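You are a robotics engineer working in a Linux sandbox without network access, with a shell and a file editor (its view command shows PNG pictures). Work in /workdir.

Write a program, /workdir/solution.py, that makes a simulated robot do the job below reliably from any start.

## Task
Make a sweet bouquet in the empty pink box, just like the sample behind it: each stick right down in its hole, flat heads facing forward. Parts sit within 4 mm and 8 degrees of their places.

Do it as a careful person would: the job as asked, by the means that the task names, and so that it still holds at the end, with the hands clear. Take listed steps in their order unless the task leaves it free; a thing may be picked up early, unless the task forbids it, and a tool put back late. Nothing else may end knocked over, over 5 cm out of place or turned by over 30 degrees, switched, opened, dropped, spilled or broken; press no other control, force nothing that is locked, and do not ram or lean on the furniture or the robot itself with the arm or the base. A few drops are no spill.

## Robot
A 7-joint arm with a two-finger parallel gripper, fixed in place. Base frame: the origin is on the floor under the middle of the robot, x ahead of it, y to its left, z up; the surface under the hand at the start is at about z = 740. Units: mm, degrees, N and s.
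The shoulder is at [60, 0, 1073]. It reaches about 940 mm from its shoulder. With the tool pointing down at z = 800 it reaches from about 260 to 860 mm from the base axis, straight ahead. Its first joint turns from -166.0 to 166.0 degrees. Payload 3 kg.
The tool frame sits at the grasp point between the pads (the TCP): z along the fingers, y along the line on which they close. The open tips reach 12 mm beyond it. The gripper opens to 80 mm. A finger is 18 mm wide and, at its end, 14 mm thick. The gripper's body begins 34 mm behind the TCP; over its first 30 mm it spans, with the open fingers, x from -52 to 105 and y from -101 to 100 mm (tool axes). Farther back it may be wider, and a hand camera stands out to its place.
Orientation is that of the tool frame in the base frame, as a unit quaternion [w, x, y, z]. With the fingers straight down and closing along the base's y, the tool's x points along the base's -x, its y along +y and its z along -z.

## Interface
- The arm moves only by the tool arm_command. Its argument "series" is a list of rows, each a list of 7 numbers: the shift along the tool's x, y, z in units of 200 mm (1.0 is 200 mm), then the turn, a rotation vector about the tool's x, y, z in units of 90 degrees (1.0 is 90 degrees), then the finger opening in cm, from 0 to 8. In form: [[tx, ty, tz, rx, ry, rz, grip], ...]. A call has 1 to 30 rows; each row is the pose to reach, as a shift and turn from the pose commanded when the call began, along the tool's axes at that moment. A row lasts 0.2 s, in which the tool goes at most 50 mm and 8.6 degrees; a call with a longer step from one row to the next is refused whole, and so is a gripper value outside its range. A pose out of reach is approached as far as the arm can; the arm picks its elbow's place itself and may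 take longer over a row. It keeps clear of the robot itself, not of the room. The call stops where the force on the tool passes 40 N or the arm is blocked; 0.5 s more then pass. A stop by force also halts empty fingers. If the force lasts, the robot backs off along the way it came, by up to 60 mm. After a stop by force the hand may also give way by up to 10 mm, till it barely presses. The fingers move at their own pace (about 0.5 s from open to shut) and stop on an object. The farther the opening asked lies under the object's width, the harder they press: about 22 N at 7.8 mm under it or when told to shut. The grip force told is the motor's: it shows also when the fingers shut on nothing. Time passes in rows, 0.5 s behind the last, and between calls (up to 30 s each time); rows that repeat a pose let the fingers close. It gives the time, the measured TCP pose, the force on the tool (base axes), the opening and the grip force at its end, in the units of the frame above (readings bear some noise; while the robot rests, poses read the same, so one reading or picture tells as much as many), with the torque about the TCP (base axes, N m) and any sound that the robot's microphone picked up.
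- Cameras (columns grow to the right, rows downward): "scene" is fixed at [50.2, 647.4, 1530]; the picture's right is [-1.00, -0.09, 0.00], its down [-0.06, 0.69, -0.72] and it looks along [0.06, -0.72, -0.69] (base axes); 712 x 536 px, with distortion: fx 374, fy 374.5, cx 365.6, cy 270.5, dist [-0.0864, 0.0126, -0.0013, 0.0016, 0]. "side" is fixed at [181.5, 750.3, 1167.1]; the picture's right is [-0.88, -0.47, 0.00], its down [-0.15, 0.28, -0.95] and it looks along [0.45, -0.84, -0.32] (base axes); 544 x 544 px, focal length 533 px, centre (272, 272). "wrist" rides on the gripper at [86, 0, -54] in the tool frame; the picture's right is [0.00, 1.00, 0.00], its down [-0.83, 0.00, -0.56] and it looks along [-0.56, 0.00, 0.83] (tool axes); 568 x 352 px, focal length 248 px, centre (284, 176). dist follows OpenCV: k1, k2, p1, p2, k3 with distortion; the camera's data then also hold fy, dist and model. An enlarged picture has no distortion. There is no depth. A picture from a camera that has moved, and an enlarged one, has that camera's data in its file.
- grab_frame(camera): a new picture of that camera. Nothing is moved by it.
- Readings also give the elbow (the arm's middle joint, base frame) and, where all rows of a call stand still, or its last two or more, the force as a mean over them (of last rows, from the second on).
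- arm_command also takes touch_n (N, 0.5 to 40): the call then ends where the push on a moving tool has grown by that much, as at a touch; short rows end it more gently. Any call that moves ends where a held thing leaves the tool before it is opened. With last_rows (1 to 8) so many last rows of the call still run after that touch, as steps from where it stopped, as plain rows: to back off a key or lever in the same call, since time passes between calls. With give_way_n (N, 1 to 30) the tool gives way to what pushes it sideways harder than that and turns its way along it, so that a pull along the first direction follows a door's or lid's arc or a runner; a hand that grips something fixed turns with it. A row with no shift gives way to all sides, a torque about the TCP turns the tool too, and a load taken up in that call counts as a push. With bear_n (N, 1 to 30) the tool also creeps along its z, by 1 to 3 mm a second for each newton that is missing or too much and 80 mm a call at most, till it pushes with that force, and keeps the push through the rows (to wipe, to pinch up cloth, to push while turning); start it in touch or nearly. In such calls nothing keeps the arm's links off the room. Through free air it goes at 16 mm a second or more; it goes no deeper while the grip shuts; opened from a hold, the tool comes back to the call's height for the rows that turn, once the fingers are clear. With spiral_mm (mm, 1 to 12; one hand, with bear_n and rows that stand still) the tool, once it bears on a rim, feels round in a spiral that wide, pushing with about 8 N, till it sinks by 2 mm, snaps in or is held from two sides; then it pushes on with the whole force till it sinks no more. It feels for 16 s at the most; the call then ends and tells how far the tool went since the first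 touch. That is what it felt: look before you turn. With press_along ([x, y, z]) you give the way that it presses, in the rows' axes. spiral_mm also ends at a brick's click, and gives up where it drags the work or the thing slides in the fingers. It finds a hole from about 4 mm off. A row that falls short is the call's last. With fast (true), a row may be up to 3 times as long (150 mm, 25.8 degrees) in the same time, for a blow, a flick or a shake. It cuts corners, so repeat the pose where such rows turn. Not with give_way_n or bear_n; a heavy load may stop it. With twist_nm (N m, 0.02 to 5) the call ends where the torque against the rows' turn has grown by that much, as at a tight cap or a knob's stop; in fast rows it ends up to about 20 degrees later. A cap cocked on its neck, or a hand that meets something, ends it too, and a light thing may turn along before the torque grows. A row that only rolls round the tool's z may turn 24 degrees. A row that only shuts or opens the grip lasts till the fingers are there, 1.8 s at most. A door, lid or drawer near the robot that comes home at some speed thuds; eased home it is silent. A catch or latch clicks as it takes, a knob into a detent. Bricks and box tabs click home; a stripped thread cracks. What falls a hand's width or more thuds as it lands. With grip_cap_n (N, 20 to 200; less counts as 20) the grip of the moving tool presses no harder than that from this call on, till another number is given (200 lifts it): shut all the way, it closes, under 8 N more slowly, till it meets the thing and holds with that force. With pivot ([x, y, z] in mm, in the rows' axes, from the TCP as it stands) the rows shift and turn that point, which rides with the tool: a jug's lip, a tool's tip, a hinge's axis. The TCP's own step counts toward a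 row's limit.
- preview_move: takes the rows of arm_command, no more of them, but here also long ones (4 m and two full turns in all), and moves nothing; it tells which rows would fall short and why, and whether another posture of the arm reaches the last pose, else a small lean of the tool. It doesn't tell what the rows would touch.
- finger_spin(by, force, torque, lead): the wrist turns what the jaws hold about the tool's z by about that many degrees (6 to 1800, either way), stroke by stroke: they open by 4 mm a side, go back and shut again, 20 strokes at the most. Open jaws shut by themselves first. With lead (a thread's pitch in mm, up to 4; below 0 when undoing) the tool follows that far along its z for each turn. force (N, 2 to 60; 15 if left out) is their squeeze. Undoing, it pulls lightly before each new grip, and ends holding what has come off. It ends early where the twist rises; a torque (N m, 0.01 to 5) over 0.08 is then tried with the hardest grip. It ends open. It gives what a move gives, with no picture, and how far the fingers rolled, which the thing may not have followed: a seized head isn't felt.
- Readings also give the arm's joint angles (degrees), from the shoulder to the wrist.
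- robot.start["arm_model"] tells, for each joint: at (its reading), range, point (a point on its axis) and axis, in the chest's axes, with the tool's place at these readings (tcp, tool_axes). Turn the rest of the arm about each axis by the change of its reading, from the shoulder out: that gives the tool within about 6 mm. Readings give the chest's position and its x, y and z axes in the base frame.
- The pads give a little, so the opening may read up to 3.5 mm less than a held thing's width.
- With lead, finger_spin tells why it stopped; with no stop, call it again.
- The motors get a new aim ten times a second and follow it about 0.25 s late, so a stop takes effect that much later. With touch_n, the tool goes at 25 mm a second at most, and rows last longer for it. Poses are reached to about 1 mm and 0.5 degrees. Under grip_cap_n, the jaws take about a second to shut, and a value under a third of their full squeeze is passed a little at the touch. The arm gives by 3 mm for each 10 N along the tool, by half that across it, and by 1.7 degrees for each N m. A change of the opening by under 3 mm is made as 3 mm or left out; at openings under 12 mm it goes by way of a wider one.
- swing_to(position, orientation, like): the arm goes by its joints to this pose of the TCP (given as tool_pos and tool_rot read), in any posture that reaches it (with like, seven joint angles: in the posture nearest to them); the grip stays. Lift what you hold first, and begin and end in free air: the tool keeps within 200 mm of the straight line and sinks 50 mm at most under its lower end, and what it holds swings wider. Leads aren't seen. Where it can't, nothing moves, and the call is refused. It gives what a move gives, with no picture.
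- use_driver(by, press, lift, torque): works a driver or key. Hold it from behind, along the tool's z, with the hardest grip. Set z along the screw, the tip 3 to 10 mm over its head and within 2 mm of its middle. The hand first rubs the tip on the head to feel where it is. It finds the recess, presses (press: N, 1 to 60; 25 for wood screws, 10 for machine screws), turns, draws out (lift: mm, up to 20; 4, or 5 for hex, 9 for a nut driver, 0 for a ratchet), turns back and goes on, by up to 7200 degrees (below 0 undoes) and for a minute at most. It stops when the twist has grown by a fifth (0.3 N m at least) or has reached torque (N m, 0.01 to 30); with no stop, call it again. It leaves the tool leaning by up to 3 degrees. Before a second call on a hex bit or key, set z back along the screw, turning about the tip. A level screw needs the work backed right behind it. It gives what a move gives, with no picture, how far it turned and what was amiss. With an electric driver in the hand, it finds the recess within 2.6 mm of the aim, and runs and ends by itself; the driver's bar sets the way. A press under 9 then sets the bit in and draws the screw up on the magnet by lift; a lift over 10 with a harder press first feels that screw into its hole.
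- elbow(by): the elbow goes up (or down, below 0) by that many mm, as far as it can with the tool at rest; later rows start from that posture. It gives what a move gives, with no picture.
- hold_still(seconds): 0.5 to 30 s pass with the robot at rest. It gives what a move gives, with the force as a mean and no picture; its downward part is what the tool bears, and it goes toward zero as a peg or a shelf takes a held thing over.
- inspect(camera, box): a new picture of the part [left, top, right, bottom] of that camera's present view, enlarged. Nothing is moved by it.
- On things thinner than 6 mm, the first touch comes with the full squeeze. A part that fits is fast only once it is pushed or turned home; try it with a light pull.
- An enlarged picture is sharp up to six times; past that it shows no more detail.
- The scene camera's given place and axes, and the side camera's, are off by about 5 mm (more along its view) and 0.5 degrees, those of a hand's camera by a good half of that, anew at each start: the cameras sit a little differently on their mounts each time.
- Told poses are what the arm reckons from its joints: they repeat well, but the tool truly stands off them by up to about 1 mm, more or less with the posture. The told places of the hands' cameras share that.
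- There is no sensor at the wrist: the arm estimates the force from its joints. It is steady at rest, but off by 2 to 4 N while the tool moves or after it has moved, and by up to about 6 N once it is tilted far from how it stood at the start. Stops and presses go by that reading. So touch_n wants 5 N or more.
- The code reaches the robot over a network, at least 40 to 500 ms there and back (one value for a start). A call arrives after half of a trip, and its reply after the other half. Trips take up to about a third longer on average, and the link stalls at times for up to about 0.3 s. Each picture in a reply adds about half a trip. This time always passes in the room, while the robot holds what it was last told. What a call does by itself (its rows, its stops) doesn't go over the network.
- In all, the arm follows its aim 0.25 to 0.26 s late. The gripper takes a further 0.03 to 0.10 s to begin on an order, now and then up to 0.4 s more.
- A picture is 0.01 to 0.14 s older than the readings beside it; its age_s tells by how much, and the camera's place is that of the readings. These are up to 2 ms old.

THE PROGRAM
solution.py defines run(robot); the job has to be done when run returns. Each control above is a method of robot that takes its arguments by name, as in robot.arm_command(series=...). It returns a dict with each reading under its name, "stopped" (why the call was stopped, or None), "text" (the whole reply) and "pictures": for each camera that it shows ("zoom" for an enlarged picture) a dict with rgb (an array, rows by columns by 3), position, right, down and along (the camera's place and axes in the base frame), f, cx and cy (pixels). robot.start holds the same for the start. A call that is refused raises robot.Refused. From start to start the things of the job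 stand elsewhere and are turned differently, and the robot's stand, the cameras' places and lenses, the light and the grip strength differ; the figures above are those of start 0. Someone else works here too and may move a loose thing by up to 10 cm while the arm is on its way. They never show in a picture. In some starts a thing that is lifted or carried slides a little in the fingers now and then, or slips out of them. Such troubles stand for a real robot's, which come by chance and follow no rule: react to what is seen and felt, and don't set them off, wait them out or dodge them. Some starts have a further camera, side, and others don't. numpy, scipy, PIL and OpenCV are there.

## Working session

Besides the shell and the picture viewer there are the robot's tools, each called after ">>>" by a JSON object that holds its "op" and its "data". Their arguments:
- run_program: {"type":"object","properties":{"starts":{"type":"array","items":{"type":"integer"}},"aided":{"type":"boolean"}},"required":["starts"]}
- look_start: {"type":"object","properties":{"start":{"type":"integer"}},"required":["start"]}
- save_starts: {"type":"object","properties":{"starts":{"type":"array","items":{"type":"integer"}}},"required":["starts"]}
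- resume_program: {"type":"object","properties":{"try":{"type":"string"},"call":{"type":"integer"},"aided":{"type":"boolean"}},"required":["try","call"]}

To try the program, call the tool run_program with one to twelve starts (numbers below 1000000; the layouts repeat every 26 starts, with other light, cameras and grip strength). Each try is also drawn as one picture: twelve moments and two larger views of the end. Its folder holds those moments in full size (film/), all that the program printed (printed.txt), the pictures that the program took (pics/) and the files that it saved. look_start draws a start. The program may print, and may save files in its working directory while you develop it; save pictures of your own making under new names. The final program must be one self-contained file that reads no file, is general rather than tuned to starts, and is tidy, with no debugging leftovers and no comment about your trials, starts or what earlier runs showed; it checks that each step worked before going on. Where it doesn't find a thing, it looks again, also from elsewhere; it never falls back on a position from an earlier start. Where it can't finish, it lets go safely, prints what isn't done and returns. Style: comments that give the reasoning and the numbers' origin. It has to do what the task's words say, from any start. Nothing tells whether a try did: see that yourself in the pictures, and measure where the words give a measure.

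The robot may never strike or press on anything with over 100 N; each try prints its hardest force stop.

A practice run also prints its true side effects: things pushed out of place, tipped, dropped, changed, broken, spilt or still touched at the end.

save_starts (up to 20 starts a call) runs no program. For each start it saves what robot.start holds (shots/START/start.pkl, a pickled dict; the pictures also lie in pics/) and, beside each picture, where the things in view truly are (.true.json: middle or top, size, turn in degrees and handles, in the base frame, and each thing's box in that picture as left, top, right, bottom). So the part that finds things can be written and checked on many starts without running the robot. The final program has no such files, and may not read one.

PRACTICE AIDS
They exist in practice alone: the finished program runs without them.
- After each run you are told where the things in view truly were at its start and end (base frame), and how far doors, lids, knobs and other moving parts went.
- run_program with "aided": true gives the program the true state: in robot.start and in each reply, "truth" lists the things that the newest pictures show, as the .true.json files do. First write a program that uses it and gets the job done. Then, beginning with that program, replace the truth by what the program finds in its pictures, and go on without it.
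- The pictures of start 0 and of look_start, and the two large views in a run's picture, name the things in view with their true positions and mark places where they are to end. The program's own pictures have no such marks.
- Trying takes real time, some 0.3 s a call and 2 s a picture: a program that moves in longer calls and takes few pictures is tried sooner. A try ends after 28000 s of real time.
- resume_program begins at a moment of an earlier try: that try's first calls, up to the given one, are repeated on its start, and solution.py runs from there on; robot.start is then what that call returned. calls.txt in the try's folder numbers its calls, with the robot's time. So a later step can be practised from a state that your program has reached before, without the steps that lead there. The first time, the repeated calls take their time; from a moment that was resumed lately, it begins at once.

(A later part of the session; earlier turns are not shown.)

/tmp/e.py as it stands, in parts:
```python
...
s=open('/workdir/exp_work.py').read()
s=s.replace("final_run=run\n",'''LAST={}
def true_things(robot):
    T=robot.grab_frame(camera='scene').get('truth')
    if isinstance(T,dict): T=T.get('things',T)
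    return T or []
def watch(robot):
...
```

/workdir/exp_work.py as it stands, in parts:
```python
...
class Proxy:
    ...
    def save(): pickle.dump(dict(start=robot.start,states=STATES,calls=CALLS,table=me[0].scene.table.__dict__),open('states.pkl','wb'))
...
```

```bash
cd /workdir && sed -n 295,337p src/i_plan.py; cat src/b_arm.py; cat src/g_room.py
```

```text
def straight_drags(sweet, obstacles):
    """The drags that the sweet and the hand can make, every 20 degrees and 30 mm."""
    tools = presses(sweet)
    costs = rate_presses(obstacles, tools)
    order = np.argsort(costs)[:min(np.isfinite(costs).sum(), 150)]
    tools, costs, drags = tools[order], costs[order], []
    for about in range(0, 360, 20) if len(tools) else ():
        alive, worst = np.arange(len(tools)), costs.copy()
        for count, place in enumerate(drawn_along(sweet, turn(about * EZ) @ EX, obstacles), 1):
            by = (place - sweet.pose)[:3, 3]
            worst[alive] = np.maximum(worst[alive], tightness(obstacles.hand_room(shifted(tools[alive], by), 0)))
            alive = alive[np.isfinite(worst[alive])]
            if not len(alive):
                break
            if count % 3 == 0 or count == 2:
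                best = alive[np.argsort(worst[alive])[:12]]
                totals = np.maximum(worst[best], rate_presses(obstacles, shifted(tools[best], by)))
                if np.isfinite(totals).any():
                    drags.append(Drag(sweet, tools[best[totals.argmin()]], place, totals.min() + count / 6))
    return drags


class Planner:
    """Chooses the next move. The box is filled row by row from its lowest sweets to its
    tallest, so that the hand always passes over what is in it already."""

    def __init__(self, arm, scene):
        self.arm, self.scene = arm, scene
        self.failed = []            # tool poses at which a grip has failed
        self.detours = Counter()    # by sort: how often one was moved, but not into the box
        self.rightings = Counter()  # by hole

    def shunned(self, tools):
        """The cost of coming near where the hand has failed before."""
        marks = carry(tools, 40 * np.eye(3))
        return sum(4 * (np.abs(marks - carry(tool, 40 * np.eye(3))).max((1, 2)) < 20) for tool in self.failed)

    def picks(self, sweet, obstacles):
        """The grips by which a sweet can be taken from where it is, and its way out."""
        if self.arm.load:
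            return Grips([inverse(self.arm.load.grip)], [self.arm.load.width], [0.0]), None
        found, out = grips_of(sweet.kind)[:0], way_out(sweet, obstacles)
        for choices in (plain_choices, tight_choices):

# ---------------------------------------------------------------- the arm

class Kinematics:
    """The arm's model as the robot tells it, for many postures at once."""

    def __init__(self, start):
        model = start["arm_model"]
        chest = pose(np.array(start["chest axes"]).T, start["chest position"])
        self.at = np.array(model["at"])
        self.low, self.high = np.array(model["range"]).T
        self.points = carry(chest, model["point"])
        self.axes = unit(np.array(model["axis"]) @ chest[:3, :3].T)
        self.tool = chest @ pose(np.array(model["tool_axes"]).T, model["tcp"])
        self.cross = [np.cross(np.eye(3), axis) for axis in self.axes]

    def forward(self, q):
        """Tool poses, and a point on and the direction of each joint's axis."""
        rot, pos = np.tile(np.eye(3), (len(q), 1, 1)), np.zeros((len(q), 3))
        points, axes = [], []
        for i, k in enumerate(self.cross):
            a = np.radians(q[:, i] - self.at[i])[:, None, None]
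            points.append(rot @ self.points[i] + pos)
            axes.append(rot @ self.axes[i])
            rot = rot @ (np.eye(3) + np.sin(a) * k + (1 - np.cos(a)) * (k @ k))
            pos = points[-1] - rot @ self.points[i]
        return pose(rot, pos) @ self.tool, np.stack(points, 1), np.stack(axes, 1)

    def solve(self, goals, q, steps=4):
        """Damped steps from the postures q toward the goals. All but the last two also
        unroll the upper arm, which lifts the elbow. Gives the postures and what is left."""
        q = np.array(q, float)
        for step in range(steps + 1):
            tool, points, axes = self.forward(q)
            spin = turn_of(goals[:, :3, :3] @ np.swapaxes(tool[:, :3, :3], 1, 2))
            miss = np.c_[(goals - tool)[:, :3, 3] / 300, np.radians(spin)]
            if step == steps:
                return q, 300 * np.linalg.norm(miss, axis=1)
            jac = np.concatenate([np.cross(axes, tool[:, None, :3, 3] - points) / 300, axes], 2)
            pull = np.zeros_like(q)
            pull[:, 2] = -0.1 * np.radians(q[:, 2]) * (step < steps - 2)
            normal = np.swapaxes(jac, 1, 2) @ jac + 1e-3 * np.eye(6)
            rest = miss - (pull[:, None] @ jac)[:, 0]
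            change = np.degrees(pull + (jac @ np.linalg.solve(normal, rest[..., None]))[..., 0])
            change /= np.maximum(1, np.abs(change).max(1, keepdims=True) / 25)
            q = np.clip(q + change, self.low, self.high)

    def posture(self, goals):
        """The elbow-up posture for each tool pose, and how many degrees it keeps from the
        joints' limits (below zero where the pose is out of reach)."""
        bearing = heading(goals[:, :3, 3] - 210 * goals[:, :3, 2] - self.points[0])
        roll = bearing - lean_and_yaw(goals[:, :3, :3])[1]
        middle = (self.low[6] + self.high[6]) / 2
        q = np.tile([0.0, 20, 0, 105, 0, 55, 0], (len(goals), 1))
        q[:, 0], q[:, 6] = bearing, middle + wrap(roll - middle)
        q, miss = self.solve(goals, q, 14)
        room = np.minimum(q - self.low, self.high - q)
        room[:, 3] = np.minimum(room[:, 3], q[:, 3] - 27)   # the arm is stretched at 27 degrees
        return q, np.where(miss < 1, room.min(1), -1)

    def track(self, q, goals):
        """The postures in which the robot passes these poses from the posture q on, or None if
        it falls short. It takes the least joint steps, so its elbow wanders."""
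        postures = [q]
        for goal in goals:
            q, miss = self.solve(goal[None], postures[-1][None], 2)
            if miss[0] > 3:
                return None
            postures.append(q[0])
        return np.array(postures[1:])


class Arm:
    """Moves the tool to poses in the base frame and keeps track of the commanded pose."""

    def __init__(self, robot):
        self.robot = robot
        self.model = Kinematics(robot.start)
        self.reading = robot.start
        self.aim = self.measured()
        self.opening = 80.0
        self.load = None

    def measured(self):
        w, x, y, z = self.reading["tool_rot"]
        return pose(Rotation.from_quat([x, y, z, w]).as_matrix(), self.reading["tool_pos"])

    def joints(self):
        return np.array(self.reading["joint angles"], float)

    def width(self):
        return self.reading["gripper_width"]

    def span(self):
        """How far apart the fingers are or are about to be."""
        return max(self.opening, self.width())

    def holds(self):
        """The pads give a little, so a held thing reads up to 3.5 mm narrower than it is."""
        return bool(self.load) and max(self.load.width - 4, 1) < self.width() < self.load.width + 4

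    def grip(self, opening):
        self.opening = min(opening, 80.0)
        self.follow([self.aim])

    def rows(self, poses):
        local = inverse(self.aim) @ np.asarray(poses)
        grip = np.full(len(local), self.opening / 10)
        return np.c_[local[:, :3, 3] / 200, turn_of(local[:, :3, :3]) / 90, grip].tolist()

    def path(self, start, goal, step=40.0, degrees=7.0):
        """Poses along a straight line, eased at both ends. Lean and yaw change evenly, the
        yaw that way round which keeps the last joint inside its range."""
        ends = np.array([start, goal])
        lean, yaw = lean_and_yaw(ends[:, :3, :3])
        change = wrap(yaw[1] - yaw[0])
        shift = goal[:3, 3] - start[:3, 3]
        if np.abs(turn_of(start[:3, :3].T @ goal[:3, :3])).max() > 5 or np.linalg.norm(shift) > 80:
            q = self.model.posture(ends)[0]
            wanted = (q[1, 0] - q[0, 0]) - (q[1, 6] - q[0, 6])
            change = wanted + wrap(change - wanted)
        count = max(np.linalg.norm(shift) / step, (np.linalg.norm(lean[1] - lean[0]) + abs(change)) / degrees)
        ramp = np.arange(np.ceil(count) + 2) + 1
        s = np.cumsum(np.minimum(np.minimum(ramp, ramp[::-1]), 3))[:, None]
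        s = s / s[-1]
        rot = turn(lean[0] + s * (lean[1] - lean[0])) @ turn((yaw[0] + s * change) * EZ) @ DOWN
        return pose(rot, start[:3, 3] + s * shift)

    def follow(self, poses, **options):
        """Runs through the poses; tells whether the last one was reached. After a stop, or
        a row that fell short, the robot counts on from about where the tool stands. What is
        wrong with that guess is worked off over the next readings, each good to 0.5 mm."""
        for first in range(0, len(poses), 30):
            part = poses[first:first + 30]
            self.reading = self.robot.arm_command(series=self.rows(part), **options)
            short = any(key.startswith("out of reach") for key in self.reading)
            if self.reading["stopped"] or short:
                self.aim = self.measured()
                return False
            self.aim = between(part[-1], self.measured(), 0.35)
        return True

    def move(self, goal, step=40.0, **options):
        return self.follow(self.path(self.aim, goal, step), **options)

    def settle(self):
        """Lifts the elbow again, if it has wandered far from the posture that was planned for."""
        if np.abs(self.model.posture(self.aim[None])[0] - self.joints()).max() > 20:
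            before = self.joints()  # DEV
            self.reading = self.robot.elbow(by=300)
            self.aim = between(self.aim, self.measured(), 0.35)
            log("      settle", np.abs(self.model.posture(self.aim[None])[0] - before).max(), np.abs(self.model.posture(self.aim[None])[0] - self.joints()).max())  # DEV

    def touch(self, goal, force):
        """Goes toward a pose till the push has grown by `force`. A stop takes 0.25 s, in which
        rows of 3 mm go 4 mm. The force reading wanders, so a stop counts only if it comes
        again at the same place."""
        for _ in range(4):
            start, way = self.aim, unit((goal - self.aim)[:3, 3])
            if self.move(goal, step=3, touch_n=force):
                return
            gained = (self.aim - start)[:3, 3] @ way
            self.aim = pose(goal[:3, :3], start[:3, 3] + gained * way)      # a touch ends on the row's line
            if gained < 3 or difference(self.aim, goal)[0] < 3:
                return
            log("      stop", difference(goal, self.measured())[0], np.array(self.reading["contact_force"]))  # DEV



# ---------------------------------------------------------------- keeping clear

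FAR = 25.0          # more room than this counts for nothing
NEED = 2.0          # room at the work: about 1 mm each for the arm and for what it has seen
FINGER_POINTS, PALM_POINTS = box_points(FINGER, 99), box_points(PALM, 45)
LINK_RADII = np.repeat([56, 80], [4, 6])


def link_balls(model, q):
    """The middles of the balls that stand for the last link, the wrist and the forearm."""
    tools, points, axes = model.forward(q)
    elbow, wrist = points[:, 3], points[:, 5]
    return np.stack([backed(tools, by)[:, :3, 3] for by in (140, 175, 210, 245)]
                    + [wrist + side * 45 * axes[:, 5] for side in (-1, 1)]
                    + [wrist + share * (elbow - wrist) for share in (0.25, 0.5, 0.75, 1)], 1)


class Obstacles:
    """What the arm has to keep clear of. Rooms are in mm, for stacks of poses. Fingertips
    may come 2 mm nearer to a level top than to anything else, since its height is known
    best; the rest of the hand stays 3 mm farther off, the arm's links by their thickness."""

    def __init__(self, model, table, holders, sweets):
        self.model, self.table, self.holders = model, table, holders
        rims = [carry(holder.pose, holder.outline(4)[0]) for holder in holders]
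        self.balls = np.vstack([[0, 0, 0, 0]] + [sweet.body() for sweet in sweets]
                               + [np.c_[rim, np.zeros(len(rim))] for rim in rims])
        self.tree = cKDTree(self.balls[:, :3])

    def to_solids(self, points):
        """Distance from the table, the walls, the pillars and the blocks."""
        room = np.minimum(points[..., 2] - self.table.z, self.table.distance(points))
        for holder in self.holders:
            near = np.abs(points - holder.pose[:3, 3]).max(-1) < 240
            near &= points[..., 2] < holder.pose[2, 3] + 4 * FAR
            room[near] = np.minimum(room[near], holder.distance(points[near]))
        return room

    def to_balls(self, points, limit=FAR):
        distance, index = self.tree.query(points, distance_upper_bound=limit + STICK_RADIUS)
        return np.minimum(distance - self.balls[index % len(self.balls), 3], limit)

    def to_all(self, points, limit=FAR):
        return np.minimum(self.to_solids(points), self.to_balls(points, limit))

    def hand_room(self, tools, openings):
        openings = np.broadcast_to(openings, len(tools))
        finger = FINGER_POINTS + openings[:, None, None] / 2 * EY
        fingers = carry(tools, np.concatenate([finger, finger * (1, -1, 1)], 1))
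        room = np.minimum(self.to_solids(fingers).min(1) + 2, self.to_solids(carry(tools, PALM_POINTS)).min(1) - 3)
        return np.minimum(room, hand_to_balls(tools, openings, self.balls))

    def links_room(self, q):
        return (self.to_all(link_balls(self.model, q), LINK_RADII.max() + FAR) - LINK_RADII).min(1)

    def arm_room(self, tools):
        """The room with the elbow up, and those postures; -1 within 4 degrees of a joint's limit."""
        q, slack = self.model.posture(tools)
        return np.where(slack > 4, self.links_room(q), -1), q

    def sweet_room(self, kind, places):
        return (self.to_all(carry(places, kind.body[:, :3])) - kind.body[:, 3]).min(1)

    def in_sight(self, target, eyes):
        """Whether the lines from a target to the eyes are free, but for the first 35 mm."""
        lines = target + unit(eyes - target)[:, None] * np.arange(35, 260, 8)[:, None]
        return self.to_all(lines).min(1) > 6


def hand_to_balls(tools, openings, balls):
    room = np.full(len(tools), FAR)
    low, high = tools[:, :3, 3].min(0) - 200, tools[:, :3, 3].max(0) + 200
    balls = balls[((balls[:, :3] > low) & (balls[:, :3] < high)).all(1)]
    local = carry(inverse(tools), balls[:, :3])
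    which, ball = np.nonzero(((local > PALM[:, 0].min(0) - FAR) & (local < (106 + FAR, 105 + FAR, 12 + FAR))).all(-1))
    local = local[which, ball]
    from_pad = np.c_[local[:, 0], np.abs(local[:, 1]) - openings[which] / 2, local[:, 2]]
    for points, boxes, margin in ((from_pad, FINGER, 0), (local, PALM, 3)):
        for box in boxes:
            distance = box_distance(np.abs(points - box.mean(0)) - (box[1] - box[0]) / 2)
            np.minimum.at(room, which, distance - balls[ball, 3] - margin)
    return room


class Load:
    """A sweet in the hand: its pose in the tool frame, now and as it was taken."""

    def __init__(self, sweet, grip, width):
        self.sweet, self.grip, self.taken, self.width = sweet, grip, grip, width
        self.unsure = False     # it has not gone into a hole, so it may not lie as it seems to


def stations_above(tool):
    """A pose and poses higher up, also nearer to the base and more upright, as reach and
    walls may ask for."""
    inward = -unit(tool[:3, 3] * (1, 1, 0))
    lean, _ = lean_and_yaw(tool[:3, :3])
    found = [tool]
    for height, (way, share) in itertools.product((930, 1000, 1080, 1150), ((0, 0), (70, 0.3), (180, 0.7))):
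        if height > tool[2, 3] - way / 3:
            place = (*(tool[:3, 3] + way * inward)[:2], max(height, tool[2, 3]))
            found.append(pose(turn(-share * lean) @ tool[:3, :3], place))
    return np.array(found)


def find_way(arm, obstacles, start, goal, opening, load=None):
    """The shortest clear way from pose to pose, over a station above each end. Gives the
    poses to go to, one after the other, or None."""
    def rooms(tools):
        room = np.minimum(obstacles.arm_room(tools)[0], obstacles.hand_room(tools, opening))
        return np.minimum(room, obstacles.sweet_room(load.sweet.kind, tools @ load.grip)) if load else room

    ends = np.array([start, goal])
    first, last = arm.model.posture(ends)[0]
    first = arm.joints() if np.array_equal(start, arm.aim) else first
    at_ends = np.minimum(rooms(ends) - 1, NEED)

    def asked(tools):
        """The room asked for grows to 12 mm away from the ends, where the arm goes faster."""
        moved = np.linalg.norm(carry(tools, 100 * np.eye(3))[:, None] - carry(ends, 100 * np.eye(3)), axis=-1).max(-1)
        return np.minimum((at_ends + 0.12 * moved).min(1), 12)

    checked = {}

    def leg_clear(a, b):
        key = a.tobytes() + b.tobytes()
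        if key not in checked:
            tools = arm.path(a, b, step=10, degrees=3.5)
            checked[key] = (rooms(tools) >= asked(tools)).all()
        return checked[key]

    def arm_follows(legs):
        """With the elbow as it will wander. Up to 70 degrees of that can be taken back."""
        tools = np.concatenate([arm.path(a, b, step=20, degrees=6) for a, b in legs])
        q = arm.model.track(first, tools)
        return (q is not None and np.abs(q[-1] - last).max() < max(70, np.abs(q[0] - arm.model.posture(tools[:1])[0]).max())
                and (obstacles.links_room(q) >= np.minimum(asked(tools), obstacles.links_room(q[:1])) - 10).all())

    def length(legs):
        return sum(np.linalg.norm((b - a)[:3, 3]) + 30 for a, b in legs)

    outs, ins = ([tools[0], *tools[1:][(rooms(tools) >= asked(tools))[1:]]] for tools in map(stations_above, ends))
    ways = sorted(([(a, b) for a, b in ((start, out), (out, into), (into, goal)) if np.any(a != b)]
                   for out in outs for into in ins), key=length)
    free = (legs for legs in ways if all(leg_clear(*leg) for leg in legs[:1] + legs[:0:-1]))
    return next(([b for _, b in legs] for legs in itertools.islice(free, 12) if not legs or arm_follows(legs)), None)


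def backdrops(obstacles, tool, load):
    """Poses near the given one and turned like it, from which the camera sees the held stick
    against bare wood; the nearest first."""
    table, kind = obstacles.table, load.sweet.kind
    shifts = lattice(span(-200, 200, 40), span(-200, 200, 40), (0, 60, 120))
    shifts = shifts[np.argsort(np.linalg.norm(shifts, axis=1))]
    points = carry(tool @ load.grip, np.outer((0.6, 0.8, 1, 1.15), kind.tip))
    lines = points + span(0, 600, 10)[:, None, None] * unit(points - (tool @ MOUNT)[:3, 3]) + shifts[:, None, None]
    room = np.min([obstacles.to_balls(lines) - 8, table.distance(lines), table.inside(lines)]
                  + [holder.distance(lines) - 8 for holder in obstacles.holders if holder.shade == "white"], 0)
    ended = lines[..., 2] < table.z
    tools = shifted(tool, shifts[((room > 0) | ended).all((1, 2)) & ended[:, -1].all(1)])
    if not len(tools):
        return tools
    room = np.min([obstacles.hand_room(tools, load.width), obstacles.arm_room(tools)[0],
                   obstacles.sweet_room(kind, tools @ load.grip)], 0)
    return tools[room > 12]


def view_poses(arm, obstacles, target, distance, wanted):
    """Tool poses from which the camera looks at a target, as nearly as can be from the
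    wanted direction; the best first. The target lies 6 degrees off the picture's middle,
    away from the fingers."""
    aside = unit(np.cross(wanted, (0.3, 0.9, 0.1)))
    offs = [(0, 0)] + list(itertools.product((14, 28, 42), range(0, 360, 45)))
    ways = np.array([turn(about * wanted) @ turn(off * aside) @ wanted for off, about in offs])
    ways = ways[ways[:, 2] > 0.55]
    rolls = pose(turn(np.arange(0, 360, 20)[:, None] * EZ) @ turn(-6 * EX))
    tools = (frame_of(-ways, (0.3, 0.9, 0), target + distance * ways)[:, None] @ rolls @ inverse(MOUNT)).reshape(-1, 4, 4)
    cost = np.repeat(angle_between(ways, wanted) + 25 * ~obstacles.in_sight(target, target + distance * ways), len(rolls))
    lean = angle_between(tools[:, :3, 2], -EZ)
    room, q = obstacles.arm_room(tools)
    cost += 0.5 * np.maximum(lean - 30, 0) + 0.06 * np.abs(q - arm.joints()).max(1)
    if arm.load:
        room = np.minimum(room, obstacles.sweet_room(arm.load.sweet.kind, tools @ arm.load.grip))
    good = (lean < 55) & (np.minimum(room, obstacles.hand_room(tools, arm.span())) > 15)
    return tools[good][np.argsort(cost[good])]
```

```bash
cd /workdir && python3 inh2.py toffee 026_start7 026_start11 2>&1 | cut -c1-220; cat rv.py
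```

```text
1 w 57.0 true-taken [0.8 2.6 0.2] true-grip [0.8 2.6 0.2] tilt 0 0.2 0.2 stick in tool [ 0. -1. -0.]
2 w 57.0 true-taken [0.8 1.5 0.2] true-grip [ 4.7  1.  -4.7] tilt 7 6.6 0.2 stick in tool [ 0. -1. -0.]
3 w 57.0 true-taken [0.2 1.6 0.8] true-grip [ 4.1  1.1 -4.1] tilt 7 6.4 0.2 stick in tool [ 0. -1. -0.]
4 w 57.0 true-taken [0.7 2.1 0.4] true-grip [ 4.   1.6 -4.2] tilt 6 6.0 0.3 stick in tool [ 0. -1. -0.]
5 w 57.0 true-taken [ 0.8  2.1 -2.6] true-grip [ 4.1  1.6 -7.2] tilt 108 106.3 100.7 stick in tool [ 0. -1. -0.]
6 w 57.0 true-taken [ 1.7  2.5 -3.2] true-grip [ 5.   2.  -7.7] tilt 95 93.0 87.9 stick in tool [ 0. -1. -0.]
7 w 57.0 true-taken [ 1.1  2.1 -3. ] true-grip [ 4.5  1.6 -7.6] tilt 78 75.7 70.3 stick in tool [ 0. -1. -0.]
114 w 33.0 true-taken [-0.3  0.4 -1. ] true-grip [-0.3  0.4 -1. ] tilt 2 1.8 1.8 stick in tool [ 0.7 -0.   0.7]
115 w 33.0 true-taken [-0.2  0.4 -0.6] true-grip [ 1.9  0.  -2. ] tilt 3 2.5 2.0 stick in tool [ 0.7 -0.   0.7]
116 w 33.0 true-taken [ 0.3  1.  -1.4] true-grip [ 2.4  0.6 -2.8] tilt 4 2.7 1.8 stick in tool [ 0.7 -0.   0.7]
117 w 33.0 true-taken [-0.3  0.6 -1.3] true-grip [ 1.8  0.1 -2.8] tilt 4 2.7 1.9 stick in tool [ 0.7 -0.   0.7]
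140 w 4.5 true-taken [1.9 0.4 0.3] true-grip [1.9 0.4 0.3] tilt 0 0.2 0.2 stick in tool [-1. -0.  0.]
141 w 4.5 true-taken [1.6 0.5 0.8] true-grip [ 1.   0.6 -0.1] tilt 4 4.1 0.5 stick in tool [-1. -0.  0.]
142 w 4.5 true-taken [2.  1.  0.4] true-grip [ 1.5  1.1 -0.5] tilt 4 4.0 0.4 stick in tool [-1. -0.  0.]
143 w 4.5 true-taken [1.9 0.8 0.5] true-grip [ 1.4  0.9 -0.4] tilt 4 4.0 0.3 stick in tool [-1. -0.  0.]
156 w 33.0 true-taken [-0.8  0.3 -1.3] true-grip [-0.8  0.3 -1.3] tilt 0 0.4 0.4 stick in tool [ 0.8 -0.   0.6]
157 w 33.0 true-taken [-1.   0.5 -1.2] true-grip [ 5.  -0.3 -5.3] tilt 7 6.8 0.4 stick in tool [ 0.8 -0.   0.6]
158 w 33.0 true-taken [ 0.   1.  -2.4] true-grip [ 6.   0.1 -6.6] tilt 8 7.0 0.5 stick in tool [ 0.8 -0.   0.6]
159 w 33.0 true-taken [-0.4  1.1 -2.3] true-grip [ 4.1  0.4 -5.5] tilt 7 5.4 0.2 stick in tool [ 0.8 -0.   0.6]
160 w 33.0 true-taken [ 2.8  0.2 -5.6] true-grip [ 7.3 -0.5 -8.8] tilt 70 64.2 59.1 stick in tool [ 0.8 -0.   0.6]
161 w 33.0 true-taken [ 2.3  0.7 -5.5] true-grip [ 6.8 -0.  -8.7] tilt 81 76.0 70.7 stick in tool [ 0.8 -0.   0.6]
162 w 33.0 true-taken [ 1.9  0.9 -5.2] true-grip [ 6.3  0.1 -8.4] tilt 67 61.1 55.8 stick in tool [ 0.8 -0.   0.6]
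163 w 33.0 true-taken [ 2.6  0.  -5.6] true-grip [ 7.1 -0.7 -8.8] tilt 65 59.5 54.6 stick in tool [ 0.8 -0.   0.6]
164 w 33.0 true-taken [ 2.5  0.3 -5.4] true-grip [ 6.9 -0.4 -8.6] tilt 82 76.5 71.6 stick in tool [ 0.8 -0.   0.6]
165 w 33.0 true-taken [ 2.7  0.6 -6. ] true-grip [ 7.2 -0.1 -9.2] tilt 66 60.0 55.2 stick in tool [ 0.8 -0.   0.6]
166 w 33.0 true-taken [ 2.1  1.  -6.2] true-grip [ 6.6  0.3 -9.4] tilt 66 60.5 55.1 stick in tool [ 0.8 -0.   0.6]
167 w 33.0 true-taken [ 2.5  0.6 -5.3] true-grip [ 7.  -0.1 -8.5] tilt 72 66.5 61.2 stick in tool [ 0.8 -0.   0.6]
168 w 33.0 true-taken [ 2.7  1.4 -5.2] true-grip [ 7.1  0.7 -8.4] tilt 60 54.2 48.9 stick in tool [ 0.8 -0.   0.6]
172 w 33.0 true-taken [-0.6  0.1 -0.8] true-grip [-0.6  0.1 -0.8] tilt 0 0.1 0.1 stick in tool [ 0.8 -0.   0.6]
173 w 33.0 true-taken [ 0.1  0.6 -1. ] true-grip [ 5.5  0.2 -4.8] tilt 7 6.3 0.2 stick in tool [ 0.8 -0.   0.6]
174 w 33.0 true-taken [ 0.2  0.8 -1. ] true-grip [ 5.6  0.4 -4.8] tilt 7 6.2 0.3 stick in tool [ 0.8 -0.   0.6]
175 w 33.0 true-taken [ 0.1  0.1 -0.9] true-grip [ 5.4 -0.3 -4.7] tilt 7 6.3 0.2 stick in tool [ 0.8 -0.   0.6]
183 w 33.0 true-taken [-2.  -0.3  0.2] true-grip [-2.  -0.3  0.2] tilt 0 0.0 0.0 stick in tool [ 1. -0.  0.]
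95 w 57.0 true-taken [ 1.3 -1.  -0.7] true-grip [ 1.3 -1.  -0.7] tilt 2 2.0 2.0 stick in tool [-0.  1.  0.]
96 w 57.0 true-taken [ 0.9 -1.2 -0.7] true-grip [ 4.8 -0.8 -5.2] tilt 7 6.8 1.5 stick in tool [-0.  1.  0.]
97 w 57.0 true-taken [ 1.1 -0.5  0. ] true-grip [ 5.  -0.1 -4.4] tilt 7 6.9 1.7 stick in tool [-0.  1.  0.]
98 w 57.0 true-taken [ 0.8 -0.4  0.5] true-grip [ 4.7 -0.  -4. ] tilt 7 6.9 1.6 stick in tool [-0.  1.  0.]
106 w 33.0 true-taken [1.1 0.4 0.6] true-grip [1.1 0.4 0.6] tilt 2 1.8 1.8 stick in tool [-0.9 -0.   0.3]
107 w 33.0 true-taken [0.9 0.3 0.9] true-grip [0.9 0.3 0.9] tilt 2 1.8 1.8 stick in tool [-0.9 -0.   0.3]
111 w 57.0 true-taken [ 1.7  2.1 -0.1] true-grip [ 1.7  2.1 -0.1] tilt 8 8.8 8.8 stick in tool [-0. -1.  0.]
112 w 57.0 true-taken [ 1.8  1.5 -1.2] true-grip [ 6.2  1.6 -5.6] tilt 6 6.0 8.8 stick in tool [-0. -1.  0.]
113 w 57.0 true-taken [ 2.2  1.4 -0.8] true-grip [ 6.6  1.5 -5.2] tilt 6 6.4 8.8 stick in tool [-0. -1.  0.]
114 w 57.0 true-taken [ 1.6  1.8 -1.2] true-grip [ 7.1  1.9 -6.6] tilt 6 6.0 8.7 stick in tool [-0. -1.  0.]
115 w 57.0 true-taken [ 1.4  1.2 -2.6] true-grip [ 6.9  1.2 -7.9] tilt 75 73.2 66.1 stick in tool [-0. -1.  0.]
116 w 57.0 true-taken [ 1.5  2.2 -2.9] true-grip [ 7.1  2.2 -8.2] tilt 109 107.1 99.9 stick in tool [-0. -1.  0.]
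117 w 57.0 true-taken [ 1.1  1.6 -2.2] true-grip [ 6.7  1.7 -7.5] tilt 84 82.1 75.7 stick in tool [-0. -1.  0.]
121 w 57.0 true-taken [ 0.8  1.3 -0.2] true-grip [ 0.8  1.3 -0.2] tilt 9 8.6 8.6 stick in tool [-0. -1.  0.]
122 w 57.0 true-taken [ 1.4  1.9 -0.5] true-grip [ 3.2  1.1 -2.1] tilt 7 7.1 8.7 stick in tool [-0. -1.  0.]
123 w 57.0 true-taken [0.9 1.4 0.2] true-grip [ 2.8  0.6 -1.4] tilt 7 6.9 8.7 stick in tool [-0. -1.  0.]
124 w 57.0 true-taken [ 1.4  1.8 -0.8] true-grip [ 3.9  0.7 -2.9] tilt 7 6.6 9.0 stick in tool [-0. -1.  0.]
from dev import *
import lib
exec(open('/workdir/exp_work.py').read().split('class Proxy')[0])
class R: pass
class Run:
    def __init__(self,d,pics=True):
        self.D=pickle.load(open(f'/workdir/runs/{d}/states.pkl','rb')); self.states=self.D['states']
        self.P=pickle.load(open(f'/workdir/runs/{d}/pics.pkl','rb')) if pics else None
    def at(self,k):
        r=R(); r.start=self.D['start']; S=Worker(r); restore(S,self.states[k],self.D['table']); return S
    def view(self,i,S):
        p,o,l=self.P[i]; L=None
        if l: L=Load(Sweet({k.name:k for k in KINDS}[l[0]],l[1],None),l[2],l[4]); L.taken=l[3]
        v=View(p,S.camera,o,L); v.load=L; return v
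def dots(im,v,pts,k,col=(0,255,0),r=1):
    for p in v.project(pts): cv2.circle(im,tuple(int(c) for c in np.clip((p+.5)*k-.5,-9999,9999).round()),r,col,-1)
def overlay(v,S,k=2,sweets=True):
    im=draw(v,S.scene.sweets if sweets else [],k)
    for h in S.scene.holders():
        if h.name!='plinth':
            dots(im,v,carry(h.pose,h.outline()[0]),k)
            dots(im,v,carry(h.pose,(h.holes[:,None,:3,3]+MOUTH_RADIUS*ring(1,1,12)[:,[0,2,1]]).reshape(-1,3)),k)
    return im
```

```bash
cd /workdir && cat > t.py <<'E'
import pickle,numpy as np,cv2
from PIL import Image
ims=pickle.load(open('/tmp/ims.pkl','rb'))
d=[(i,im) for i,im in ims]
sel=[d[k] for k in (0,7,11,15,28,33)]
rows=[np.hstack([s[1] for s in sel[j:j+2]]) for j in (0,2,4)]
Image.fromarray(np.vstack(rows)).save('/tmp/a.png')
E
python3 t.py; cat src/d_view.py
```

```text
# ---------------------------------------------------------------- pictures

# Colours are told by two log ratios, a = log(red / green) and b = log(green / blue), taken
# relative to the table's wood, which removes the light's strength and the camera's cast.
# Each entry is the range of a and of b that the stuff shows between gloss and shadow.
SHADES = {
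    "wood": (-0.09, 0.09, -0.13, 0.24),
    "red": (0.45, 1.60, -0.44, -0.08),
    "pink": (-0.03, 0.80, -0.72, -0.36),
    "purple": (0.00, 0.50, -1.50, -0.76),
    "blue": (-1.30, -0.27, -1.40, -0.60),
    "green": (-1.40, -0.45, -0.20, 0.80),
    "orange": (0.19, 0.75, -0.06, 1.90),
    "yellow": (-0.35, 0.02, 0.32, 2.20),
    "gold": (-0.35, 0.33, 0.36, 2.20),
    "white": (-0.28, -0.07, -0.45, -0.22),
    "dark": (-0.10, 0.22, -0.36, 0.10),
}
GREY = np.array([-0.19, -0.33])
COLOURS = [colour for colour in SHADES if any(colour in kind.colours for kind in KINDS)]
ALIKE = ({"yellow", "gold"}, {"gold", "orange"}, {"red", "orange"}, {"purple", "pink"})    # in gloss or at rims
# the wrist camera in the tool frame, as told: right, down, along; place
MOUNT = pose(unit([[0, 1, 0], [-0.829, 0, -0.559], [-0.559, 0, 0.829]]).T, [86, 0, -54])


def alike(colour, other):
    return colour == other or {colour, other} in ALIKE


def disc(radius):
    size = 2 * max(1, int(round(radius))) + 1
    return cv2.getStructuringElement(cv2.MORPH_ELLIPSE, (size, size))


def widened(mask, radius):
    return np.uint8(cv2.distanceTransform(np.uint8(mask == 0), cv2.DIST_L2, 5) <= radius)


def fill_hull(mask, pixels):
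    hull = cv2.convexHull(np.clip(pixels, -3000, 3000).round().astype(np.int32))
    cv2.fillConvexPoly(mask, hull, 1)


class Camera:
    """What is learnt about the wrist camera in this start."""

    def __init__(self, picture):
        self.f, self.centre = picture["f"], np.array([picture["cx"], picture["cy"]])
        self.size = np.array(picture["rgb"].shape[1::-1])
        self.error = np.eye(4)      # its true pose in the frame of its told pose
        self.calibrated = False
        self.wood = None            # a, b and log brightness of the table


class View:
    def __init__(self, picture, camera, opening, load=None):
        self.camera, self.rgb, self.f = camera, picture["rgb"], picture["f"]
        axes = np.array([picture["right"], picture["down"], picture["along"]]).T
        self.told = pose(Rotation.from_matrix(axes).as_matrix(), picture["position"])
        self.tool = self.told @ inverse(MOUNT)
        self.centre = np.array([picture["cx"], picture["cy"]]) - 0.5     # pixels count from 0
        self.size = np.array(self.rgb.shape[1::-1])
        self.hidden = np.zeros(self.rgb.shape[:2], np.uint8)
        for box, side in itertools.product(FINGER, (-1, 1)):
            corners = (box_points([box], 99) + opening / 2 * EY) * (1, side, 1)
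            fill_hull(self.hidden, self.project(carry(self.tool, corners)))
        self.fingers = self.hidden.copy()
        if load:
            kind = load.sweet.kind
            for part in (1.2 * kind.head, lattice([-4, 4], [-4, 4], [0, -kind.reach - 3])):
                fill_hull(self.hidden, self.project(carry(self.tool @ load.grip, part)))
        self.log = np.log(cv2.GaussianBlur(self.rgb.astype(np.float32), (0, 0), 0.8) + 8)
        red, green, blue = np.moveaxis(self.log, -1, 0)
        tone = np.dstack([red - green, green - blue, self.log.max(-1)])
        # wood is the commonest warm colour; only its brightness changes between pictures
        middle, spread = ((0.27, 0.45), (0.15, 0.2)) if camera.wood is None else (camera.wood[:2], 0.08)
        woody = (np.abs(tone[..., :2] - middle) < spread).all(-1)
        if camera.wood is None:
            camera.wood = np.median(tone[woody], 0) if woody.any() else np.array([*middle, 5.0])
        light = np.median(tone[woody, 2]) if woody.mean() > 0.05 else camera.wood[2]
        self.tone = tone - np.array([*camera.wood[:2], light], np.float32)
        self.masks = {}

    @property
    def pose(self):
        return self.told @ self.camera.error

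    @property
    def eye(self):
        return self.pose[:3, 3]

    def project(self, points, place=None):
        place = self.pose if place is None else place
        local = (points - place[:3, 3]) @ place[:3, :3]
        return self.centre + self.f * local[..., :2] / np.maximum(local[..., 2:], 1)

    def scale(self, points):
        """Pixels for each mm at these points."""
        return self.f / np.maximum((points - self.eye) @ self.pose[:3, 2], 1)

    def rays(self, pixels):
        flat = (pixels - self.centre) / self.f
        return unit(np.concatenate([flat, np.ones_like(flat[..., :1])], -1) @ self.pose[:3, :3].T)

    def sample(self, image, pixels, outside=0):
        """Values of an image between its pixels; takes any shape of pixel array."""
        flat = pixels.reshape(-1, 2)
        padded = np.resize(flat, (-(-len(flat) // 1024) or 1, 1024, 2)).astype(np.float32)
        values = cv2.remap(np.asarray(image, np.float32), padded, None, cv2.INTER_LINEAR,
                           borderValue=(outside,) * 4)
        return values.reshape(-1, *image.shape[2:])[:len(flat)].reshape(pixels.shape[:-1] + image.shape[2:])

    def across(self, image, pixels, normals, reach):
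        """Profiles of an image across a line, in half pixels, and their places."""
        offsets = np.arange(-np.ceil(2 * reach), np.ceil(2 * reach) + 1) / 2
        return self.sample(image, pixels[:, None] + offsets[:, None] * normals[:, None]), offsets

    def frames(self, point, margin=0.0):
        """Whether a point lies in the picture, or within `margin` mm of it."""
        ahead = (point - self.eye) @ self.pose[:3, 2] > 30
        return ahead and (np.abs(self.project(point) - self.size / 2) < self.size / 2 + margin * self.scale(point)).all()

    def shows(self, pixels):
        """Whether pixels lie in the picture and are not hidden by the hand."""
        return self.sample(self.hidden, pixels, outside=1) < 0.01

    def mask(self, shade):
        if shade not in self.masks:
            a, b, light = np.moveaxis(self.tone, -1, 0)
            a0, a1, b0, b1 = SHADES[shade]
            found = (a > a0) & (a < a1) & (b > b0) & (b < b1)
            if shade == "gold":         # a star's facet may mirror the lamp and turn pale
                found |= (a < -0.1) & (b > -0.1) & (light > 0.25)
            elif shade == "orange":     # a star's shaded facets lie just above this line
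                found &= b < 0.2 + 2.5 * a
            elif shade == "pink":       # pale pink lies near grey; pale red just above it
                found &= b < GREY[1] - 0.2 * (a - GREY[0])
            elif shade == "wood":       # the grain of both woods runs along this line
                found &= (light > -0.8) & (b > 1.45 * a - 0.11)
            elif shade == "white":
                found &= light > -0.25
            elif shade == "dark":
                found &= (light < -0.1) & (b < 1.45 * a - 0.11)
            self.masks[shade] = found.astype(np.uint8)
        return self.masks[shade]

    def any_of(self, shades):
        return np.max([self.mask(shade) for shade in shades], 0)

    def patch(self, colour, scale):
        """A colour's mask with the gaps closed that gloss and a wrapper's print leave. Of a
        lying bow only the knot is pink; its hollow loops are whatever is dim beside that."""
        key = colour, min(int({"orange": 6, "ribbon": 4}.get(colour, 1.5) * scale) + 1, 40)
        if key not in self.masks:
            if colour == "ribbon":
                dim = widened(self.mask("pink"), 24 * scale) > self.any_of(("wood", "white"))
                found = self.mask("pink") | dim & (self.tone[..., 2] < -0.2)
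            else:
                found = self.mask(colour)
            self.masks[key] = 1 - widened(1 - widened(found, key[1]), key[1])
        return self.masks[key]


def plan_view(views, shades, cells):
    """For points on a level: in how many views each shows one of the shades, and is seen at all."""
    hits, seen = np.zeros(cells.shape[:-1]), np.zeros(cells.shape[:-1])
    for view in views:
        pixels = view.project(cells)
        shown = view.shows(pixels)
        hits += shown * view.sample(view.any_of(shades), pixels)
        seen += shown
    return hits, seen


def level_grid(centre, half, step, z):
    axis = np.arange(-half, half + step / 2, step)
    y, x = np.meshgrid(centre[1] + axis, centre[0] + axis, indexing="ij")
    return np.dstack([x, y, np.full_like(x, z)])
```

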